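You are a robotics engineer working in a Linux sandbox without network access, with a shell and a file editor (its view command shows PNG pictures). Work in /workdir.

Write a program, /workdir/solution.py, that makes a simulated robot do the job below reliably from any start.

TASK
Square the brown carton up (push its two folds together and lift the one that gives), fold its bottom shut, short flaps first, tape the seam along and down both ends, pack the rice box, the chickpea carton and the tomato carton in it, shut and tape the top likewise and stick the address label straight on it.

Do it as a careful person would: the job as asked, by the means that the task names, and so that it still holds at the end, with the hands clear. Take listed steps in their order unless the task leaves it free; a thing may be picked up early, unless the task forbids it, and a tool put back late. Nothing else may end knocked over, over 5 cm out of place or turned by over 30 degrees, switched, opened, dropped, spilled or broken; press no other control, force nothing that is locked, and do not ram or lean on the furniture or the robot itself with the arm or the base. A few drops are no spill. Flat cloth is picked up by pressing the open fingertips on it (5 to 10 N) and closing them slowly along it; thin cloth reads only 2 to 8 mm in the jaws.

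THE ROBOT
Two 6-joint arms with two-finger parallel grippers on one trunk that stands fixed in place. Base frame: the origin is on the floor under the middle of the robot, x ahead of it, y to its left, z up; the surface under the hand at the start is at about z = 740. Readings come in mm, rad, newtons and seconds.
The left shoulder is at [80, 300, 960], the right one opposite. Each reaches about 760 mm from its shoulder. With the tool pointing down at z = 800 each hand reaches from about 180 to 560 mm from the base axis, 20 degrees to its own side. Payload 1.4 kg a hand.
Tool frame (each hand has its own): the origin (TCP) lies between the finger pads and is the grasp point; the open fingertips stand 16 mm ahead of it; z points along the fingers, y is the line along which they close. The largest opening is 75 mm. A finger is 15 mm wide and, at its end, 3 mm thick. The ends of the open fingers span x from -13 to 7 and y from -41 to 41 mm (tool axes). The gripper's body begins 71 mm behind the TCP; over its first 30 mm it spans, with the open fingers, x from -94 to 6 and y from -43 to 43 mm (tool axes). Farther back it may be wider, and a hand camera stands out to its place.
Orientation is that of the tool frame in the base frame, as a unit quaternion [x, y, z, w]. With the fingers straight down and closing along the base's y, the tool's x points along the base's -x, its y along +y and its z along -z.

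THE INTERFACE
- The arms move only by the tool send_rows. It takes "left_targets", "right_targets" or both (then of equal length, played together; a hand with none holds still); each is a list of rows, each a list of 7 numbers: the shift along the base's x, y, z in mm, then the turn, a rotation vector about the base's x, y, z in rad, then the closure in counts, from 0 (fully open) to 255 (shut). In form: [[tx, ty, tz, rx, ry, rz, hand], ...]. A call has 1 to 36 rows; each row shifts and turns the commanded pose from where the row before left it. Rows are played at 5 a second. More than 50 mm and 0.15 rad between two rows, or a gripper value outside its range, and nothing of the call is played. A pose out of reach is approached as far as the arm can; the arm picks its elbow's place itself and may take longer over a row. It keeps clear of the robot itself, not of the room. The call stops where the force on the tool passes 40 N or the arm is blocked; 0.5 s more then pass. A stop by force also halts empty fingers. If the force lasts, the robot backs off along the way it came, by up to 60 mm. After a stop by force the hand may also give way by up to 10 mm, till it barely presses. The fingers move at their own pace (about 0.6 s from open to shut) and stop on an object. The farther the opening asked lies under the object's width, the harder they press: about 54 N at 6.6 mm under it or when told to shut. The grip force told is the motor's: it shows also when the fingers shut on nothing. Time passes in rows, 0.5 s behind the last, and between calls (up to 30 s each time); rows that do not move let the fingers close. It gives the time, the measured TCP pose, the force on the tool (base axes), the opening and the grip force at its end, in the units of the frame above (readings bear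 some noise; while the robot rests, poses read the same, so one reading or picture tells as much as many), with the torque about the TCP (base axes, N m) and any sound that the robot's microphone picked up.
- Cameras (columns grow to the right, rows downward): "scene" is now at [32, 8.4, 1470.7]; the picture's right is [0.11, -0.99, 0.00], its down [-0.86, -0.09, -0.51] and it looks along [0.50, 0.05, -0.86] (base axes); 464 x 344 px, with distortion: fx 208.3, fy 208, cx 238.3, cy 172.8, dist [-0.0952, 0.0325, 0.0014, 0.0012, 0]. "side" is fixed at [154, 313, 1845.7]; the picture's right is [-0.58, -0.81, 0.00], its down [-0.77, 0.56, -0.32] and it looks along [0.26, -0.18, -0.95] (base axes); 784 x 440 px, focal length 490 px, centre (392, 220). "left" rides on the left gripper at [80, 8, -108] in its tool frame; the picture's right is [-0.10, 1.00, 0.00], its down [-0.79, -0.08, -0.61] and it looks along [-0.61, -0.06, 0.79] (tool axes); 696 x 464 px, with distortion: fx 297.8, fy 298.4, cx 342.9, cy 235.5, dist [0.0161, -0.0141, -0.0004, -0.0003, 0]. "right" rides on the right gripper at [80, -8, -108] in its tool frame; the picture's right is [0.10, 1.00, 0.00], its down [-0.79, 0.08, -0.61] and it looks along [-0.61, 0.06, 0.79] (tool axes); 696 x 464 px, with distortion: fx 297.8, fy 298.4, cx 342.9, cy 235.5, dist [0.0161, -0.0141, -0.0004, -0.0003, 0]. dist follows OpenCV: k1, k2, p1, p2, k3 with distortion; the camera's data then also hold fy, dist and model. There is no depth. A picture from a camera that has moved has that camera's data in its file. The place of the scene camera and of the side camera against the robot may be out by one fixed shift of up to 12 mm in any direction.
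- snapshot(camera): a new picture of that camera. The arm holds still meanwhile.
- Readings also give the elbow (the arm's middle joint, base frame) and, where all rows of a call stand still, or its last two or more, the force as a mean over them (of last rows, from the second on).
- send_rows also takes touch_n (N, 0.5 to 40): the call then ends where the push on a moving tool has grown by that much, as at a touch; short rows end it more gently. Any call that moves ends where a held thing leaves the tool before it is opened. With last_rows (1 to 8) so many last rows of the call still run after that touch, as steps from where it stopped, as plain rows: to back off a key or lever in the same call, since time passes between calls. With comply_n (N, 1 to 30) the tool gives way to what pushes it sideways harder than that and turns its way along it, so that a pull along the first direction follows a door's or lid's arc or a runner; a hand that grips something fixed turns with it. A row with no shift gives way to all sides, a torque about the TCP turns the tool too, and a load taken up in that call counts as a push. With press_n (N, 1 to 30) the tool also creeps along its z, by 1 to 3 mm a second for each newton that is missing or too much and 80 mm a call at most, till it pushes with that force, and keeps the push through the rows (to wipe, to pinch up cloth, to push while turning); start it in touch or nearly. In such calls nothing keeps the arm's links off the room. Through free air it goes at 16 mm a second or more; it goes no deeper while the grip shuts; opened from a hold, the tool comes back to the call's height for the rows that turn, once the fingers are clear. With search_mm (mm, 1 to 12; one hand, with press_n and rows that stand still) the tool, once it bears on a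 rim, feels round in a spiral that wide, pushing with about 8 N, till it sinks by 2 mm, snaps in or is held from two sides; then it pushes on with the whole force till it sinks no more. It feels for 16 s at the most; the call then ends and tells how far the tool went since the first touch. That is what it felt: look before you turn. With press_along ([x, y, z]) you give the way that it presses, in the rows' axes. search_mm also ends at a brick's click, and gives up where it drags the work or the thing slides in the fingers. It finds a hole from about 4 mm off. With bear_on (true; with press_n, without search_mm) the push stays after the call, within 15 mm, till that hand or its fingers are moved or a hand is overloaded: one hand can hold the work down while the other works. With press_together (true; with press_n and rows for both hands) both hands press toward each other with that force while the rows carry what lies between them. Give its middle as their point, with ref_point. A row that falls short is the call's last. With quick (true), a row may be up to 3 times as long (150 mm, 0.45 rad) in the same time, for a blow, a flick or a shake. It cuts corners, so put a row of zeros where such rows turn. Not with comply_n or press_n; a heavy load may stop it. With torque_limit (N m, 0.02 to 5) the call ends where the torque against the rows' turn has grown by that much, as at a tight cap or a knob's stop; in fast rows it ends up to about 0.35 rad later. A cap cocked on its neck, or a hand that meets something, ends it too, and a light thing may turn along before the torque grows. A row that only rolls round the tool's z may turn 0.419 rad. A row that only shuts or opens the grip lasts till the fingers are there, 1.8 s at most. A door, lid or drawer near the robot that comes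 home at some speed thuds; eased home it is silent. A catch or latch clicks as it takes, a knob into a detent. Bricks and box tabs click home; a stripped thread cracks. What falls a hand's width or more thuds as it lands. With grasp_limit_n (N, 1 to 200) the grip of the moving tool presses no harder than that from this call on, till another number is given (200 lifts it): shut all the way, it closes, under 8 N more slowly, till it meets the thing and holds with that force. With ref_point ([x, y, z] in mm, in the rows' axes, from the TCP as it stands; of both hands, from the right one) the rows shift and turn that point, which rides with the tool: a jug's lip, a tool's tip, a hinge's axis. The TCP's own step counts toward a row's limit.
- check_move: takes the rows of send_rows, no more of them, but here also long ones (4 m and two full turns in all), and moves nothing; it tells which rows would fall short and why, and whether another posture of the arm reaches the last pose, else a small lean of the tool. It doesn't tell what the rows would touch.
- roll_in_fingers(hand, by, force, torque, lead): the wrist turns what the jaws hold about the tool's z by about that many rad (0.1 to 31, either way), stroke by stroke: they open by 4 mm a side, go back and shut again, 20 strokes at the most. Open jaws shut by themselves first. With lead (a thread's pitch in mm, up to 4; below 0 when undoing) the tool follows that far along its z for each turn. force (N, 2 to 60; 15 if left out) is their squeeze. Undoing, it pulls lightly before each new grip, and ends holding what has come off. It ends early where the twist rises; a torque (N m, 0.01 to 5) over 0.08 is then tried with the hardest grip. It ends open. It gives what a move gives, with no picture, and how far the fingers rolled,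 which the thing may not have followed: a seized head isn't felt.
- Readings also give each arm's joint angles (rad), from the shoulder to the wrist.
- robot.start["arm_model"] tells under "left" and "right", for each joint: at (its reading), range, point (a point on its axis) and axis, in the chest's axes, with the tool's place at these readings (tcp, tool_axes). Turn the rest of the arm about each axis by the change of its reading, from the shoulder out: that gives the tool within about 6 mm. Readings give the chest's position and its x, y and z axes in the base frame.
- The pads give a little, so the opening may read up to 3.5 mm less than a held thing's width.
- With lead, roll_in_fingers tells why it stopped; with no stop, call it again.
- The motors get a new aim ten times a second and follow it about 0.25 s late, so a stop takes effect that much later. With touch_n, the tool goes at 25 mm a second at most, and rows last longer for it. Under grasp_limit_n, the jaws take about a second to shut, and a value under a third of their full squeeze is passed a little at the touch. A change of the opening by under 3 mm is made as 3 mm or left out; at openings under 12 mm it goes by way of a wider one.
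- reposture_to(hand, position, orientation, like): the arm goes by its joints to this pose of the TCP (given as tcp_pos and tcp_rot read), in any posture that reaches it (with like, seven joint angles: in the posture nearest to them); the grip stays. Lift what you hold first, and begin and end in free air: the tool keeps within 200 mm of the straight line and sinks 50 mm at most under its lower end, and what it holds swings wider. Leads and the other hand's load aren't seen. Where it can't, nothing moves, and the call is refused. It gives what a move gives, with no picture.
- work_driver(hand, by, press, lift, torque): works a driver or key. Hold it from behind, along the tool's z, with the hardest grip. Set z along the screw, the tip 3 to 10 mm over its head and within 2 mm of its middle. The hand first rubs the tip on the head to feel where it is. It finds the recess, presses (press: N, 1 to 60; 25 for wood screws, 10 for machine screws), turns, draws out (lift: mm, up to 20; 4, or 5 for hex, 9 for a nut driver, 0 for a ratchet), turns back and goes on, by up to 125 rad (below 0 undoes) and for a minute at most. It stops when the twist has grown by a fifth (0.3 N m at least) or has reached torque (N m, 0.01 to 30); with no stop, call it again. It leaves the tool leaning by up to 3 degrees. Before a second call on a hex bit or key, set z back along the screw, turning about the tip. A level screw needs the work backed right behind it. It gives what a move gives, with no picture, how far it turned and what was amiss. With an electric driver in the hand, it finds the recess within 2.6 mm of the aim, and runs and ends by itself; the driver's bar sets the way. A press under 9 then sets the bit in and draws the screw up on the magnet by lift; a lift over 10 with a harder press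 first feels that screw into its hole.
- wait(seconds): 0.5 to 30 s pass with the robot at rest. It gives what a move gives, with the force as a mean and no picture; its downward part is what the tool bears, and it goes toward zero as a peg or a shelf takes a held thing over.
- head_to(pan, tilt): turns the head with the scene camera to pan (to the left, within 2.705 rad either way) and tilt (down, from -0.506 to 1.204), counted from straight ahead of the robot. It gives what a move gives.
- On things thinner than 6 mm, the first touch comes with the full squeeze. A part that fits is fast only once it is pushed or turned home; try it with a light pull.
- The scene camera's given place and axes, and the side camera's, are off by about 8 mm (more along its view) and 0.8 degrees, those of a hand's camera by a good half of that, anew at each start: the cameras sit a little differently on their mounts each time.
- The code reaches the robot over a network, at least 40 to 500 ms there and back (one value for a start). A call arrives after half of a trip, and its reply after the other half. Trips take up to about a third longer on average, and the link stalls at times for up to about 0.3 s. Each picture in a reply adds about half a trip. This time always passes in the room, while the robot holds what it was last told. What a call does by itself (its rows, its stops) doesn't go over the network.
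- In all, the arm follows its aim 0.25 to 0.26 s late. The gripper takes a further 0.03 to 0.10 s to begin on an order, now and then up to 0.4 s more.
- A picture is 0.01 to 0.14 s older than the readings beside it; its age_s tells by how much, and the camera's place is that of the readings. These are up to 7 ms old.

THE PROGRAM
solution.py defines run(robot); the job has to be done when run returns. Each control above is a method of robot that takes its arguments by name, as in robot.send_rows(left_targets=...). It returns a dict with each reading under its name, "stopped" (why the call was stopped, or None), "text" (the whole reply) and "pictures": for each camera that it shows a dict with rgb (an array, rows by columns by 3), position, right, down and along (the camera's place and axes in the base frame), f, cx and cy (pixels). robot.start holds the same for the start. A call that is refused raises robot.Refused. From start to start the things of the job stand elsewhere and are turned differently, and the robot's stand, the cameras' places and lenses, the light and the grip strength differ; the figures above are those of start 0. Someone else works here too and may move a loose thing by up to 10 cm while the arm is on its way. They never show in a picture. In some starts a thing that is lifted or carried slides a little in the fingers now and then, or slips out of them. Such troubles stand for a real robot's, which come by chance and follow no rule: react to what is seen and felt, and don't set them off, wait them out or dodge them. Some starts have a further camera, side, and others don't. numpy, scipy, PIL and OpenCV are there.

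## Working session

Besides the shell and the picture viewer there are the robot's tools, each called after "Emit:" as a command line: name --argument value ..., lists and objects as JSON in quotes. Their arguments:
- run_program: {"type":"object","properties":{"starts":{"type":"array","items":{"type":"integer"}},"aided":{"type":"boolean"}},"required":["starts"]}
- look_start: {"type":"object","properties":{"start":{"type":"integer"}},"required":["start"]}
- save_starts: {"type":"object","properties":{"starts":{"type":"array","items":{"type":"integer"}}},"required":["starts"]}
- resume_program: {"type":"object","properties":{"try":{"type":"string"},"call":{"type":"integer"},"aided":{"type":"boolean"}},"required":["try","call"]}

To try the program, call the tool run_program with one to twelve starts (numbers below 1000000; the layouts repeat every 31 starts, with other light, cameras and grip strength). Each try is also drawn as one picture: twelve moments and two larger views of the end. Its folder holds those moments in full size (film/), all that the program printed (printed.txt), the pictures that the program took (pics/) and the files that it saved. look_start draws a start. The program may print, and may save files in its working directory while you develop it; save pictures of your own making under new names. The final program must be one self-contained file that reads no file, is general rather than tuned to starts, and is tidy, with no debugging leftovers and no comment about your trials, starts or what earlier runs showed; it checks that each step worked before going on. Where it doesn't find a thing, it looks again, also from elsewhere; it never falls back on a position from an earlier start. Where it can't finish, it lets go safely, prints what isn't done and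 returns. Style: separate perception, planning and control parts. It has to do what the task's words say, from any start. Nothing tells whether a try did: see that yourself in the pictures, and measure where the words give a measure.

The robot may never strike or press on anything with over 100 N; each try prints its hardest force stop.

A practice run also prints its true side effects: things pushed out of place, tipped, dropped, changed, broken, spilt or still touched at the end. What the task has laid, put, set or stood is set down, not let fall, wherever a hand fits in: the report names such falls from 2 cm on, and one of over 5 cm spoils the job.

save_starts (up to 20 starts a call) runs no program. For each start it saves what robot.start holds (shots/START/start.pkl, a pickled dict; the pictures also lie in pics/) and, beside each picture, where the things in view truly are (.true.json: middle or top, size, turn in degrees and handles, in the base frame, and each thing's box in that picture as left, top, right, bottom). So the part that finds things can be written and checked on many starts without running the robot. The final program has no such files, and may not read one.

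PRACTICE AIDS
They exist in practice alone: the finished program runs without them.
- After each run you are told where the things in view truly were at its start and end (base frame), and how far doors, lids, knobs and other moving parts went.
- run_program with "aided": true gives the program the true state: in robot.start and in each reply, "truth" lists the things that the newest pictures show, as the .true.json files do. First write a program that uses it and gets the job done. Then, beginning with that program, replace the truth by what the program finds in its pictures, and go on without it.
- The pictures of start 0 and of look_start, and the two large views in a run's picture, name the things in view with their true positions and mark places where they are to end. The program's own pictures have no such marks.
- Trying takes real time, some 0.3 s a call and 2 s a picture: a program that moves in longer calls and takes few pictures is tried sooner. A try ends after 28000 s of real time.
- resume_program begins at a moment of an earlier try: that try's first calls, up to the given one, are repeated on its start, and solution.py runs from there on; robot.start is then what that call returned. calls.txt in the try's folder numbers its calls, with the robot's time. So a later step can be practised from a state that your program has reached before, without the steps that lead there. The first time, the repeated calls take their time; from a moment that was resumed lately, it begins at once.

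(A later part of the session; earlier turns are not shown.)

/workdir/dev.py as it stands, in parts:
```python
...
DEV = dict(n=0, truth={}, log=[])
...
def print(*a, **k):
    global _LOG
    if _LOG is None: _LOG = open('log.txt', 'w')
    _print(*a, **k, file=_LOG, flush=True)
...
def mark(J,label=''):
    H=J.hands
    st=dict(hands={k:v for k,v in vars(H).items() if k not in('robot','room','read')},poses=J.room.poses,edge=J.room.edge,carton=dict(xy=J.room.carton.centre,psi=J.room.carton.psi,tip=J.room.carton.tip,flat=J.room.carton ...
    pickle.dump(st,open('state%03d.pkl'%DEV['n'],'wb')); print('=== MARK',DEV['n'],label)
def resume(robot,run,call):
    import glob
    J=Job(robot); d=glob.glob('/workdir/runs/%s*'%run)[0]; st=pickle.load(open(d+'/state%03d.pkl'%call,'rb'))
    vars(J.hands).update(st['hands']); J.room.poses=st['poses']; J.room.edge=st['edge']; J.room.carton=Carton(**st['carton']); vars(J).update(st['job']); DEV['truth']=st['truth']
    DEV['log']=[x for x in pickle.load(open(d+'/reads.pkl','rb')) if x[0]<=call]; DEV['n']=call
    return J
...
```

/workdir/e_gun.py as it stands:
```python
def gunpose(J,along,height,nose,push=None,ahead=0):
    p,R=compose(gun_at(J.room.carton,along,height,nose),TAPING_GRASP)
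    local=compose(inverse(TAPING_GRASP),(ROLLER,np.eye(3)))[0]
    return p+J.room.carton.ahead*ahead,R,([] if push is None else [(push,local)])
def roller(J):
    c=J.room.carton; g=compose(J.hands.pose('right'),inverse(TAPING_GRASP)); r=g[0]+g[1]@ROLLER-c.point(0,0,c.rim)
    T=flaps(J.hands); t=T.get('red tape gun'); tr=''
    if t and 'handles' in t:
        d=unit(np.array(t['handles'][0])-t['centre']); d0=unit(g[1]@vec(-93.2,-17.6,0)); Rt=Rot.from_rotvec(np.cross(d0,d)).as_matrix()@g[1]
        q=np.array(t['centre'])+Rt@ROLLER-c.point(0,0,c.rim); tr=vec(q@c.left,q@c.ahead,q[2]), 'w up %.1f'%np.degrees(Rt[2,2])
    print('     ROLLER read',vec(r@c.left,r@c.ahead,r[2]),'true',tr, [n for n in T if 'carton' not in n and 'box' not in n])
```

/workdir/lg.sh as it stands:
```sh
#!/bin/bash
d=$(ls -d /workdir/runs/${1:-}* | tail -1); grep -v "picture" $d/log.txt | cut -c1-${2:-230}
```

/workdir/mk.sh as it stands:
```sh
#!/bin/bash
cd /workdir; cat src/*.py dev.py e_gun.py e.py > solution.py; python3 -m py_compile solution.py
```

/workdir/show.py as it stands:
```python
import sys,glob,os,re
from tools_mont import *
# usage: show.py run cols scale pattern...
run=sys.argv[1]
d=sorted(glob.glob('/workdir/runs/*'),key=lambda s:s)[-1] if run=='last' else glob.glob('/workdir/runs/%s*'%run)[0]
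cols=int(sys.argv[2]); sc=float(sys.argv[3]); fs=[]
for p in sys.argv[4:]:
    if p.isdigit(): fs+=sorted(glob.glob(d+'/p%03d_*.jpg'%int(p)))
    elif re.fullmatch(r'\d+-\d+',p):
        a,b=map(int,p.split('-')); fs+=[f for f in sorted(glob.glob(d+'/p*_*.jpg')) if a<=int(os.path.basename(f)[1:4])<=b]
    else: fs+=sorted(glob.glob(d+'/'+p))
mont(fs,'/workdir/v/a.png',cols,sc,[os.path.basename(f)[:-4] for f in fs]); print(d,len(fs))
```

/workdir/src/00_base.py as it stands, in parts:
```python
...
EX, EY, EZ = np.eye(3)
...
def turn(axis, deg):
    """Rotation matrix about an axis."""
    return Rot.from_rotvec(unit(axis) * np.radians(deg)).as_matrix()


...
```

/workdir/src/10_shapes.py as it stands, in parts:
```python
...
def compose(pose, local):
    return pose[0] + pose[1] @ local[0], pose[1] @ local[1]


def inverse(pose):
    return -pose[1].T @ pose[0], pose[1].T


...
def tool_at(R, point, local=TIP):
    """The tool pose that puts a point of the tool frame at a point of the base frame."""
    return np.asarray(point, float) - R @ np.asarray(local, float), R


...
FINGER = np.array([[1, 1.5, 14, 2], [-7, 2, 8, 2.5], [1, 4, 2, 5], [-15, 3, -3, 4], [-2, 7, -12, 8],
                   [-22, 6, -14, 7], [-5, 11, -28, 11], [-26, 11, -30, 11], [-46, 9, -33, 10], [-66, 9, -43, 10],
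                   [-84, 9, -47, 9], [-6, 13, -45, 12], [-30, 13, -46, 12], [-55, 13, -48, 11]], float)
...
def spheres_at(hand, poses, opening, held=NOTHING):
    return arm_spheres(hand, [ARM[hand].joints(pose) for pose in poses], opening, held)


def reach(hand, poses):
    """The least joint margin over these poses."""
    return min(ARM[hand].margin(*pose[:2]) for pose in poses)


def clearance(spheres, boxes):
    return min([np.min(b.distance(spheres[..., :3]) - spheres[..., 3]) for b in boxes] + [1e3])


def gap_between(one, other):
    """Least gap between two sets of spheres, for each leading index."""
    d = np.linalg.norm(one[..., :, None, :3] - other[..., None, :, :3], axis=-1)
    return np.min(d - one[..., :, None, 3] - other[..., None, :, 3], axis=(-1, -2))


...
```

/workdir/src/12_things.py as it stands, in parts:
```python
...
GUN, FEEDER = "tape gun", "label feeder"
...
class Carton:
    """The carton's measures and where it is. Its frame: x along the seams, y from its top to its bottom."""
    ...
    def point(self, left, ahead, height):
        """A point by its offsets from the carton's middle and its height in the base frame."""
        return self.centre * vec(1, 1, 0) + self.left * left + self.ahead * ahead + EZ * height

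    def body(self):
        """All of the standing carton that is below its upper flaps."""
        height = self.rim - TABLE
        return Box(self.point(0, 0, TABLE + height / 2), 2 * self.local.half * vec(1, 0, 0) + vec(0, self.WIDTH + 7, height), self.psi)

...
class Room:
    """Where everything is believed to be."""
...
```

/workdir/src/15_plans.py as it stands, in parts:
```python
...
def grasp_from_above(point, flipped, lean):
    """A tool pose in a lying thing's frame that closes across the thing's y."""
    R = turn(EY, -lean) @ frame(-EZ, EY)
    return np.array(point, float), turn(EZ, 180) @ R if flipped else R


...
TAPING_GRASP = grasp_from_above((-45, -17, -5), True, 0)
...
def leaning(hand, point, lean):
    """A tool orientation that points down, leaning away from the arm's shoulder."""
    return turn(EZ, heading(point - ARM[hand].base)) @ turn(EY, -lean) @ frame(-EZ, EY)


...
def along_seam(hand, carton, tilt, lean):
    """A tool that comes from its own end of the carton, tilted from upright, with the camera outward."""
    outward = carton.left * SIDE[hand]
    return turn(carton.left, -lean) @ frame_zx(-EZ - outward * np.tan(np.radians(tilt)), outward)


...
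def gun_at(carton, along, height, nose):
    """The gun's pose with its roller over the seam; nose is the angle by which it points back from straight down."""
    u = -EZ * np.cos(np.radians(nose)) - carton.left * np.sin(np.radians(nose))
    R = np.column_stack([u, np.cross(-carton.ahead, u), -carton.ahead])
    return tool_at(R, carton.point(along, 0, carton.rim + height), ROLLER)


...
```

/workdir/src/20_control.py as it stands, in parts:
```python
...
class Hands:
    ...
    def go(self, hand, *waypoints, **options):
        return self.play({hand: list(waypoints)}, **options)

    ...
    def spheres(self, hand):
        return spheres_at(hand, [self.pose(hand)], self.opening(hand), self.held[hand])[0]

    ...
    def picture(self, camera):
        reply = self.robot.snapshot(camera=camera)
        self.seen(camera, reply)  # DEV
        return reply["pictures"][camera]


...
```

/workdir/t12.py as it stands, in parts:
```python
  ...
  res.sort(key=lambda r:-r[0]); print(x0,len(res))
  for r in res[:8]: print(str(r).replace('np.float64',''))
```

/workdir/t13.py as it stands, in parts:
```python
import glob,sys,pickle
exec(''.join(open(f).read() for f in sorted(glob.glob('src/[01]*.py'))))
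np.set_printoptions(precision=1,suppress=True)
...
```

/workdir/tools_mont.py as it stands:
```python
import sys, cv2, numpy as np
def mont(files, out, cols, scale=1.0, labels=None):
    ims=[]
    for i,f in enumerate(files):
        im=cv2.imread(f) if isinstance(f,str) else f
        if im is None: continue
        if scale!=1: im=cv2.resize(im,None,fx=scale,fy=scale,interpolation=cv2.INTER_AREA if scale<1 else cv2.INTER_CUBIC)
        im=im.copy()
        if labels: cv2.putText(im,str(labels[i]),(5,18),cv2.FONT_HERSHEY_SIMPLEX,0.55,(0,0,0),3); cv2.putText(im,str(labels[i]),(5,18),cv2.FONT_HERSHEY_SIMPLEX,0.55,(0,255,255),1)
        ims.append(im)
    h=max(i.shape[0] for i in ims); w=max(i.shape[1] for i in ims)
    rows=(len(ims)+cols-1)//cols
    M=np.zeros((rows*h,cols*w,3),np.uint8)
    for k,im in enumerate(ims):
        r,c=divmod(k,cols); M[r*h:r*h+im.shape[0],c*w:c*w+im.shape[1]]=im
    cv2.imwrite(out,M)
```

View /workdir/v/a.png

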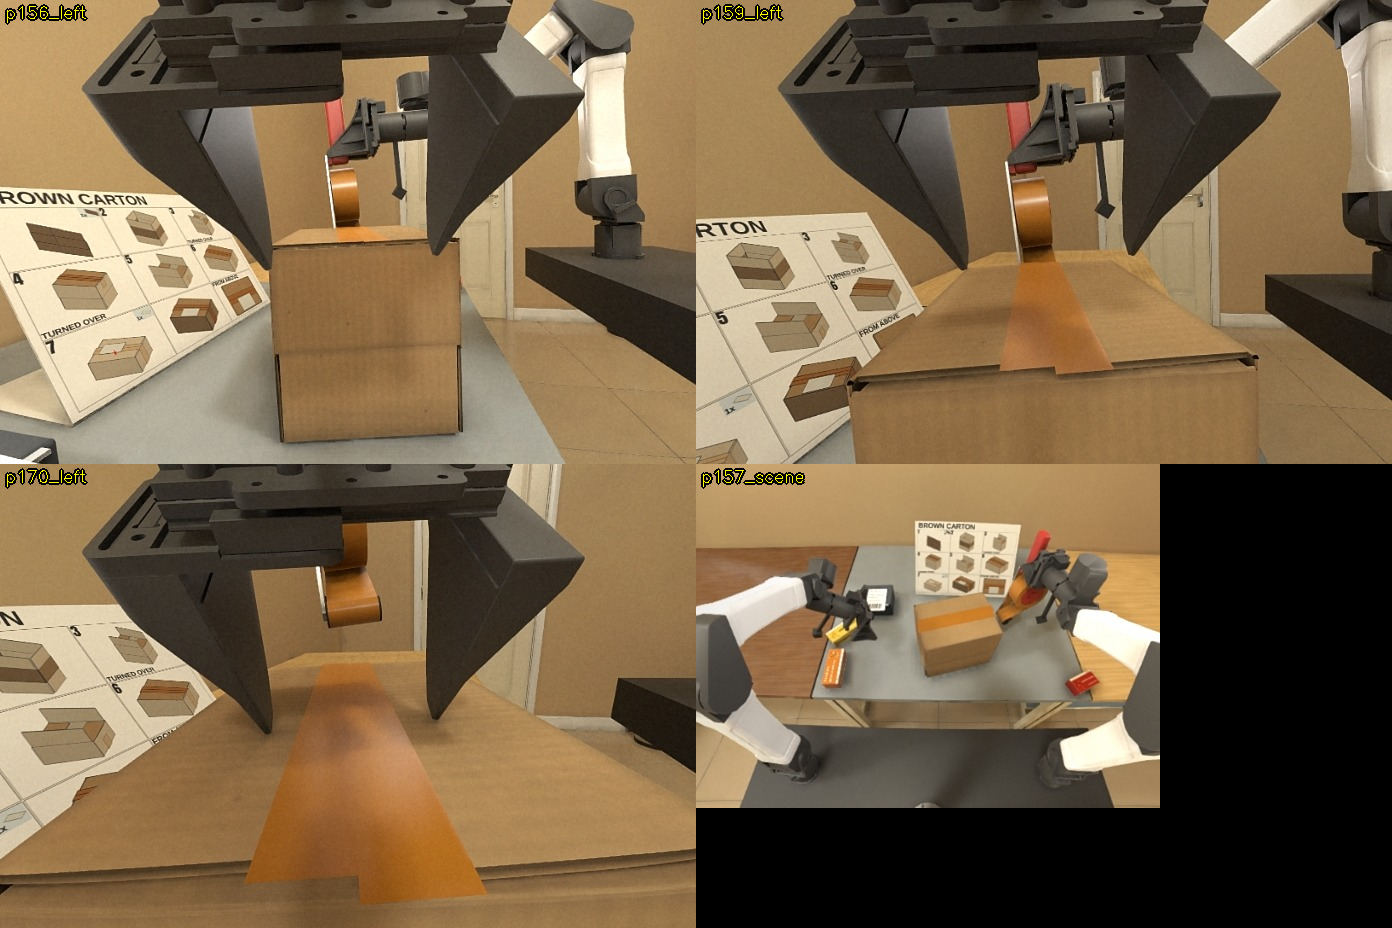

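```bash
cd /workdir
cat >> e_gun.py <<'E'
def heard(H): return ' '.join(l for l in H.read['text'].split('\n') if l.startswith('heard'))
E
cat > e.py <<'E'
def exp(robot):
    J=resume(robot,'041_start20',162); H=J.hands; room=J.room; DEV['watch']=()
    J.eyes.find_carton(); c=room.carton
    H.go('right',gunpose(J,-142,-46,0,None,6),speed=20,rest=1)
    for k,f in enumerate((3,4,5,6,8,10)):
        H.go('right',gunpose(J,-141,-46+k*5,0,c.left*f,6),gunpose(J,-141,-41+k*5,0,c.left*f,6),speed=15,rest=1); roller(J)
        if 'rip' in heard(H): break
    mark(J,'wall')
    H.go('right',gunpose(J,-141,15,0,c.left*f,6),speed=25); roller(J)
    H.go('right',gunpose(J,-141,17,0,None,6),gunpose(J,-141,60,0,None,6),speed=25); roller(J); H.picture('left')
E
./mk.sh; python3 - <<'E'
import pickle,cv2,numpy as np
def crop(r,n,box,f=4):
    im=pickle.load(open('/workdir/runs/%s/p%03d_left.pkl'%(r,n),'rb'))['pic']['rgb'][::-1,::-1,::-1]
    x,y,w,h=box; return cv2.resize(im[y:y+h,x:x+w],None,fx=f,fy=f,interpolation=cv2.INTER_CUBIC)
cv2.imwrite('/workdir/v/b.png',np.hstack([crop('040_start20',n,(330,190,110,130)) for n in (139,148,151)]))
E
```

```text
(no output)
```

Emit:
resume_program --try "041_start20" --call 162 --aided true

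```text
start 20: the program ran to its end; ended at 310 s after 13 calls; force stops 0; side effects: kit carton back bottom is still touched; kit carton front bottom is still touched; kit gun is still touched; picture: runs/042_start20/film.png
truly, at the start (base frame, mm): brown carton middle [498.0, -26.0, 742.0], turned -85.0 degrees; rice box middle [381.0, 338.0, 760.0], turned 3.0 degrees; brown carton inside top [454.0, -30.0, 828.0], turned -85.0 degrees; chickpea carton middle [424.0, 209.0, 761.0], turned 163.0 degrees; tomato carton middle [335.0, -531.0, 759.0], turned 114.0 degrees; address label middle [658.0, 221.0, 815.0], turned -88.0 degrees; brown carton back bottom flap middle [419.0, -203.0, 752.0], turned to 0.0 degrees (shut 90.0, open 0.0); brown carton front bottom flap middle [405.0, -34.0, 742.0], turned to 0.0 degrees (shut 90.0, open 0.0); brown carton left bottom flap middle [406.0, 2.0, 749.0], turned to 0.0 degrees (shut 90.0, open 0.0); brown carton back wall middle [512.0, -195.0, 752.0], turned to 178.0 degrees (shut 90.0, open 0.0); brown carton left wall middle [496.0, 9.0, 749.0], turned to 2.0 degrees (shut 90.0, open 0.0); brown carton left top flap middle [585.0, 16.0, 749.0], turned to 0.0 degrees (shut 90.0, open 0.0); brown carton back top flap middle [606.0, -188.0, 752.0], turned to 0.0 degrees (shut 90.0, open 0.0); label feeder middle [684.0, 222.0, 777.0], turned -88.0 degrees; brown carton front top flap middle [592.0, -19.0, 742.0], turned to 0.0 degrees (shut 90.0, open 0.0); red tape gun middle [556.0, -405.0, 769.0], turned 7.0 degrees
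truly, at the end (base frame, mm): brown carton middle [400.0, -99.0, 876.0], turned -74.0 degrees; rice box middle [381.0, 338.0, 760.0], turned 3.0 degrees; brown carton inside top [484.0, -76.0, 921.0], turned -74.0 degrees; chickpea carton middle [538.0, 338.0, 761.0], turned 136.0 degrees; tomato carton middle [335.0, -531.0, 759.0], turned 114.0 degrees; address label middle [658.0, 221.0, 815.0], turned -88.0 degrees; brown carton left bottom flap middle [462.0, -3.0, 921.0], turned to 92.6 degrees (shut 90.0, open 0.0); brown carton front bottom flap middle [442.0, -88.0, 927.0], turned to 90.1 degrees (shut 90.0, open 0.0); brown carton back bottom flap middle [528.0, -70.0, 927.0], turned to 90.3 degrees (shut 90.0, open 0.0); red tape gun middle [546.0, -260.0, 1109.0], turned 139.0 degrees; brown carton left wall middle [452.0, 38.0, 876.0], turned to 87.7 degrees (shut 90.0, open 0.0); brown carton back wall middle [569.0, -58.0, 876.0], turned to 92.3 degrees (shut 90.0, open 0.0); brown carton right bottom flap middle [508.0, -154.0, 921.0], turned to 92.9 degrees (shut 90.0, open 0.0); brown carton left top flap middle [452.0, 38.0, 786.0], turned to 1.1 degrees (shut 90.0, open 0.0); brown carton right wall middle [518.0, -196.0, 876.0], turned to 87.7 degrees (shut 90.0, open 0.0); brown carton front top flap middle [398.0, -100.0, 783.0], turned to -3.3 degrees (shut 90.0, open 0.0)
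truly, parts that move: brown carton back bottom flap turns from 90 (shut) to 0 (open) degrees: 0 at the start, 0 to 90.3 on the way, 90.3 at the end; brown carton front bottom flap turns from 90 (shut) to 0 (open) degrees: 0 at the start, 0 to 90.1 on the way, 90.1 at the end; brown carton left bottom flap turns from 90 (shut) to 0 (open) degrees: 0 at the start, 0 to 92.6 on the way, 92.6 at the end; brown carton back wall turns from 90 (shut) to 0 (open) degrees: 178 at the start, 92.3 to 178 on the way, 92.3 at the end; brown carton left wall turns from 90 (shut) to 0 (open) degrees: 2 at the start, 2 to 87.7 on the way, 87.7 at the end; brown carton left top flap turns from 90 (shut) to 0 (open) degrees: 0 at the start, 0 to 1.1 on the way, 1.1 at the end; brown carton back top flap turns from 90 (shut) to 0 (open) degrees: 0 at the start, 0 to 5.9 on the way, 5.9 at the end; brown carton front top flap turns from 90 (shut) to 0 (open) degrees: 0 at the start, -3.3 to 0 on the way, -3.3 at the end
```

```bash
cd /workdir && ./lg.sh 042 150 | grep -v "^        \["; python3 show.py 042 2 1 '*_left.jpg' ; python3 -c "
import cv2,numpy as np
a=cv2.imread('v/a.png');b=cv2.imread('v/b.png');a=a[:,:696];a=cv2.copyMakeBorder(a,0,b.shape[0]-a.shape[0],0,0,0);cv2.imwrite('v/a.png',np.hstack([a,b]))"
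```

```text
     bbf=90 btf=5 bw=92 fbf=90 ftf=-3 lbf=92 ltf=1 lw=87 rbf=92 | inside [484 -76 921] y-74 t | 
   carton [484.5 -78.5 875.5] 106.0 was [477.5 -80.5 875.5] 106.0
164 t297.2 | r [546 -244 1094] e[-2.3 -0.8 -23.8] r[0 5 0] F[0 -1 -3] o21.8 
165 t299.4 | r [542 -233 1095] e[1.4 -11. -22.1] r[-3 4 -3] F[0 -3 -4] o21.8 
     bbf=90 btf=5 bw=92 fbf=90 ftf=-3 lbf=92 ltf=1 lw=87 rbf=92 | inside [484 -76 921] y-74 t | 
     ROLLER read [-140.5    5.9  -42.5] true (array([-134.8,    4.2,  -59.4]), 'w up 1.9') ['address label', 'red tape gun']
167 t301.2 | r [541 -229 1099] e[2.3 -14.6 -22.5] r[-5 3 -4] F[0 -3 -5] o21.8 
     bbf=90 btf=5 bw=92 fbf=90 ftf=-3 lbf=92 ltf=1 lw=87 rbf=92 | inside [484 -76 921] y-74 t | 
     ROLLER read [-140.     6.   -38.8] true (array([-134.8,    4.6,  -55.4]), 'w up 1.9') ['address label', 'red tape gun']
169 t302.9 | r [540 -225 1103] e[4.1 -17.3 -21.6] r[-6 2 -4] F[1 -4 -6] o21.8 heard: rip
     bbf=90 btf=5 bw=92 fbf=90 ftf=-3 lbf=92 ltf=1 lw=87 rbf=92 | inside [484 -76 921] y-74 t | 
     ROLLER read [-138.7    6.   -33.9] true (array([-134.2,    2.9,  -51.1]), 'w up 2.5') ['address label', 'red tape gun']
=== MARK 170 wall
171 t305.7 | r [539 -225 1150] e[3.9 -17.4 -21.8] r[-6 2 -4] F[1 -6 -4] o21.8 heard: rip
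     bbf=90 btf=5 bw=92 fbf=90 ftf=-3 lbf=92 ltf=1 lw=87 rbf=92 | inside [484 -76 921] y-74 t | 
     ROLLER read [-138.7    5.8   12.3] true (array([-134.6,    4.2,   -5.3]), 'w up 1.9') ['address label', 'red tape gun']
173 t309.3 | r [545 -243 1200] e[-1.1  1.1 -25.3] r[0 5 0] F[0 0 -4] o21.8 
     bbf=90 bw=92 fbf=90 ftf=-3 lbf=92 ltf=1 lw=87 rbf=92 rw=87 | inside [484 -76 921] y-74 t | 
     ROLLER read [-140.     6.4   59. ] true (array([-133.1,    4.5,   41.1]), 'w up 2.1') ['address label', 'red tape gun']
/workdir/runs/042_start20 1
```

View /workdir/v/a.png

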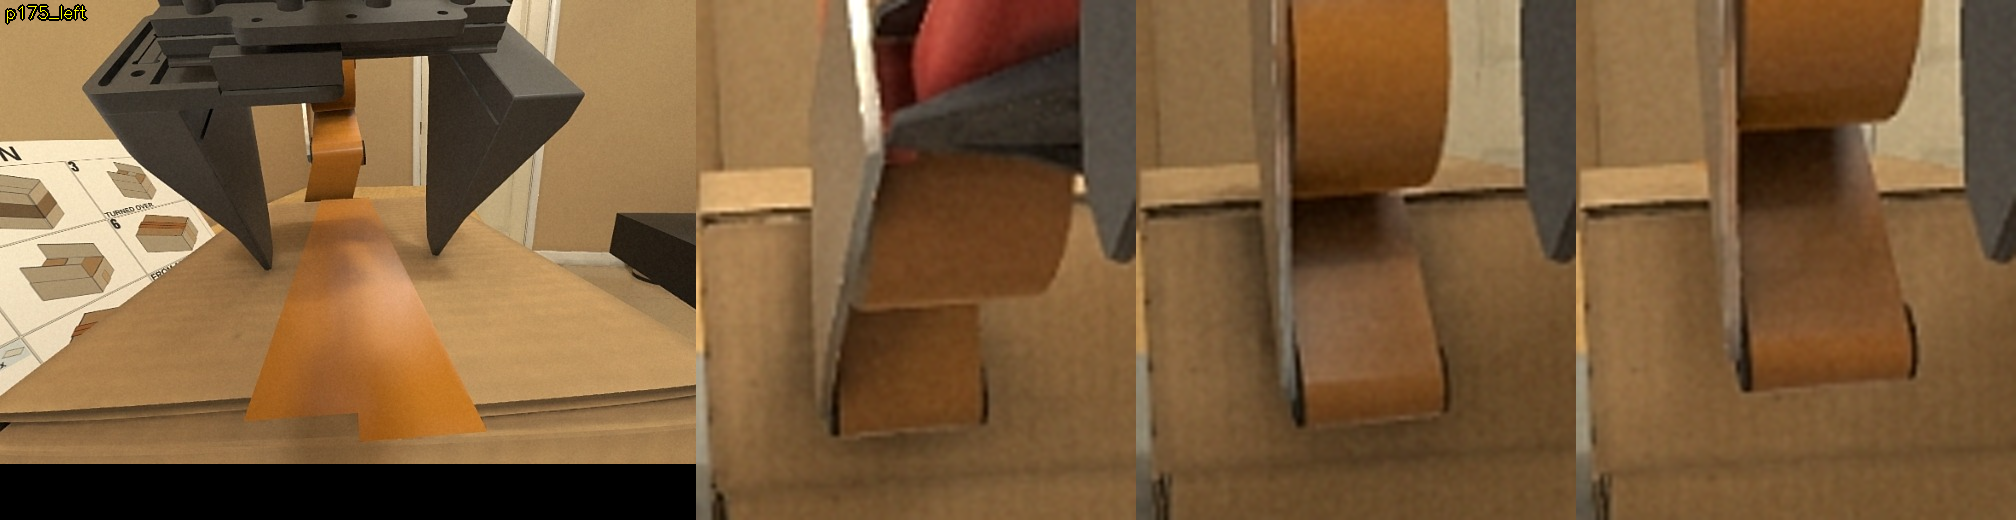

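```bash
cd /workdir
cat > t14.py <<'E'
import glob,sys
exec(''.join(open(f).read() for f in sorted(glob.glob('src/[01]*.py'))))
np.set_printoptions(precision=1,suppress=True)
room=Room(); held=room.spheres(GUN,inverse(TAPING_GRASP))
FIX=Room.FIXED
def gp(c,a,h,n): return compose(gun_at(c,a,h,n),TAPING_GRASP)
def test(x,y,psi,tip,shut):
    c=Carton((x,y),psi,tip=tip,shut=shut)
    first=[gp(c,-165,-50,0),gp(c,-136,-50,0),gp(c,-136,20,0),gp(c,-60,20,0),gp(c,40,20,25)]
    last=[gp(c,110,20,62),gp(c,136,5,66),gp(c,136,-50,66),gp(c,145,-50,35)]
    m=reach('right',first+last)
    if m<0.1: return None
    sr=spheres_at('right',last,24,held); fx=clearance(spheres_at('right',first+last,24,held),FIX)
    h1=[tool_at(along_seam('left',c,t,0),c.point(50,0,c.rim+z)) for z,t in ((80,56),(0,40))]
    m1=reach('left',h1)
    bestv=(-999,)
    for al,ah,sw,lean,roll in itertools.product((-40,10,60),(0,65),(-60,-30,0,30),(15,30,45,60),(-90,0,90)):
        p=c.point(al,ah,c.rim); R=turn(EZ,sw)@leaning('left',p,lean)@turn(EZ,roll); P=[tool_at(R,p),tool_at(R,p+EZ*30)]
        ml=reach('left',P)
        if ml<0.12: continue
        s=spheres_at('left',P,0)
        if s[0,2*len(FINGER):,2].min()-20<c.rim or (s[0,:,2]-s[0,:,3]).min()<c.rim-2: continue
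        g=min(gap_between(s[0],sr).min(),gap_between(s[1],sr[0]))
        if g>bestv[0]: bestv=(round(g),al,ah,sw,lean,roll,round(ml,2))
    return round(m,2),round(fx),round(m1,2),bestv
for x,y,psi in eval(sys.argv[1]):
    print(x,y,psi,str(test(x,y,psi,90,1)).replace('np.float64',''),'|',str(test(x,y,psi,-90,2)).replace('np.float64',''))
E
python3 t14.py "[(x,y,p) for x in (470,510) for y in (-70,-130) for p in (104,118,132)]"
```

```text
470 -70 104 ((0.53), 35, (0.75), (-30, 60, 65, -30, 45, -90, (0.67))) | ((0.43), 36, (0.88), (-10, 10, 0, 0, 30, 90, (0.57)))
470 -70 118 ((0.62), 19, (0.98), (-16, 60, 65, 0, 30, -90, (0.58))) | ((0.4), 11, (1.13), (11, 10, 65, 0, 30, -90, (0.57)))
470 -70 132 ((0.43), 7, (1.09), (2, 60, 65, -60, 45, 0, (0.34))) | ((0.14), 5, (1.07), (27, 60, 65, -60, 45, 0, (0.68)))
470 -130 104 ((0.57), 47, (0.46), (-34, 60, 65, -30, 45, 0, (0.29))) | ((0.43), 44, (0.75), (-14, 60, 65, -30, 45, 0, (0.6)))
470 -130 118 ((0.49), 31, (0.66), (-21, 60, 0, 0, 30, 90, (0.58))) | ((0.22), 10, (0.95), (2, 60, 65, -30, 30, 0, (0.22)))
470 -130 132 ((0.33), 15, (0.74), (11, 60, 65, -30, 45, 0, (0.65))) | None
510 -70 104 ((0.4), 51, (0.42), (-29, 60, 0, 30, 45, 90, (0.76))) | ((0.47), 44, (0.71), (-11, -40, 0, 0, 45, 90, (0.55)))
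510 -70 118 ((0.65), 38, (0.68), (-23, 60, 65, 0, 30, -90, (0.45))) | ((0.43), 33, (0.98), (1, 60, 65, -30, 30, 0, (0.23)))
510 -70 132 ((0.45), 31, (0.82), (-12, 60, 65, 0, 30, -90, (0.58))) | ((0.17), 8, (1.12), (22, 60, 65, -60, 45, 0, (0.37)))
510 -130 104 ((0.65), 61, (0.16), (-44, 60, 0, -30, 45, -90, (0.44))) | ((0.47), 44, (0.43), (-25, 60, 65, -30, 45, 0, (0.3)))
510 -130 118 ((0.51), 52, (0.38), (-31, 60, 65, 0, 45, 0, (0.41))) | ((0.26), 30, (0.65), (-9, 60, 65, 0, 30, -90, (0.46)))
510 -130 132 ((0.34), 43, (0.48), (-1, 60, 65, -30, 45, 0, (0.37))) | None
```

```bash
cd /workdir && cat > t14.py <<'E'
import glob,sys
exec(''.join(open(f).read() for f in sorted(glob.glob('src/[01]*.py'))))
np.set_printoptions(precision=1,suppress=True)
room=Room(); FIX=Room.FIXED
def test(x,y,psi,tip,shut,gl):
    G=grasp_from_above((-45,-17,-5),True,gl); held=room.spheres(GUN,inverse(G))
    def gp(c,a,h,n): return compose(gun_at(c,a,h,n),G)
    c=Carton((x,y),psi,tip=tip,shut=shut)
    first=[gp(c,-165,-50,0),gp(c,-136,-50,0),gp(c,-136,20,0),gp(c,-60,20,0),gp(c,40,20,25)]
    last=[gp(c,110,20,45),gp(c,136,0,58),gp(c,136,-45,62),gp(c,145,-45,35)]
    m=reach('right',first+last)
    if m<0.1: return None
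    sr=spheres_at('right',last,24,held); fx=clearance(spheres_at('right',first+last,24,held),FIX)
    bestv=(-999,)
    for al,ah,sw,lean,roll in itertools.product((0,50,100),(70,),(-100,-80,-60,-40,-20,0),(15,30,45,60),(-135,-90,-45,0,45,90)):
        p=c.point(al,ah,c.rim); R=turn(EZ,sw)@leaning('left',p,lean)@turn(EZ,roll); P=[tool_at(R,p),tool_at(R,p+EZ*20)]
        ml=reach('left',P)
        if ml<0.15: continue
        s=spheres_at('left',P,0)
        if clearance(s[0,2*len(FINGER):],[c.body()])<15 or clearance(s[0],[c.body()])<-2: continue
        g=min(gap_between(s[0],sr).min(),gap_between(s[1],sr[0]))
        if g>bestv[0]: bestv=(round(g),al,sw,lean,roll,round(ml,2))
    return round(m,2),round(fx),bestv
for x,y,psi,gl in eval(sys.argv[1]):
    print(x,y,psi,gl,str(test(x,y,psi,90,1,gl)).replace('np.float64',''),'|',str(test(x,y,psi,-90,2,gl)).replace('np.float64',''))
E
python3 t14.py "[(x,y,p,g) for x,y in ((470,-20),(470,-80),(510,-20),(510,-80)) for p in (125,140,155) for g in (0,)]" & python3 t14.py "[(x,y,p,g) for x,y in ((470,-20),(470,-80),(510,-20),(510,-80)) for p in (125,140,155) for g in (15,)]" > /tmp/o2; wait; cat /tmp/o2
```

```text
470 -20 125 0 ((0.68), 11, (-4, 100, -60, 60, -45, (0.52))) | ((0.45), 9, (3, 100, -60, 60, -45, (0.52)))
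470 -20 140 0 ((0.49), 4, (39, 100, -60, 60, -45, (0.52))) | ((0.18), 3, (43, 50, -60, 60, -45, (0.53)))
470 -20 155 0 ((0.38), 18, (85, 0, -60, 60, -45, (0.41))) | None
470 -80 125 0 ((0.55), 21, (11, 100, -60, 60, 0, (0.54))) | ((0.28), 17, (22, 100, -60, 60, -45, (0.53)))
470 -80 140 0 ((0.41), 9, (46, 50, -40, 60, -45, (0.74))) | None
470 -80 155 0 ((0.21), 30, (72, 0, -40, 60, -45, (0.76))) | None
510 -20 125 0 ((0.7), 29, (-13, 100, -60, 60, 0, (0.54))) | ((0.47), 26, (-5, 100, -60, 60, -45, (0.53)))
510 -20 140 0 ((0.5), 27, (31, 100, -60, 60, -45, (0.52))) | ((0.21), 24, (39, 100, -80, 45, -135, (0.19)))
510 -20 155 0 ((0.17), 41, (65, 0, -40, 60, -45, (0.76))) | None
510 -80 125 0 ((0.57), 41, (-5, 100, -60, 60, 0, (0.55))) | ((0.31), 34, (16, 100, -60, 60, -45, (0.54)))
510 -80 140 0 ((0.42), 39, (39, 100, -60, 60, -45, (0.53))) | None
510 -80 155 0 ((0.2), 48, (70, 0, -40, 60, -45, (0.58))) | None
470 -20 125 15 ((0.29), 25, (-4, 100, -60, 60, -45, (0.52))) | None
470 -20 140 15 ((0.2), 23, (39, 100, -60, 60, -45, (0.52))) | None
470 -20 155 15 None | None
470 -80 125 15 ((0.25), 35, (11, 100, -60, 60, 0, (0.54))) | None
470 -80 140 15 ((0.1), 37, (46, 50, -40, 60, -45, (0.74))) | None
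470 -80 155 15 None | None
510 -20 125 15 ((0.36), 43, (-13, 100, -60, 60, 0, (0.54))) | None
510 -20 140 15 ((0.23), 48, (31, 100, -60, 60, -45, (0.52))) | None
510 -20 155 15 None | None
510 -80 125 15 ((0.28), 58, (-5, 100, -60, 60, 0, (0.55))) | None
510 -80 140 15 ((0.13), 64, (39, 100, -60, 60, -45, (0.53))) | None
510 -80 155 15 None | None
```

```bash
cd /workdir && ls && wc -l src/*.py dev.py e*.py
```

```text
__pycache__
dev.py
dry.py
e.py
e_gun.py
exp_head.py
kin.py
lg.sh
lib.py
mk.sh
pics
runs
shots
show.py
solution.py
src
src_old
start0
t1.py
t10.py
t11.py
t12.py
t13.py
t14.py
t2.py
t3.py
t4.py
t5.py
t6.py
t7.py
t8.py
t9.py
tools_mont.py
v
  122 src/00_base.py
   45 src/05_camera.py
  138 src/10_shapes.py
   86 src/12_things.py
  236 src/15_plans.py
  135 src/20_control.py
  197 src/30_job.py
  117 dev.py
   10 e.py
   12 e_gun.py
   27 exp_head.py
 1125 total
```

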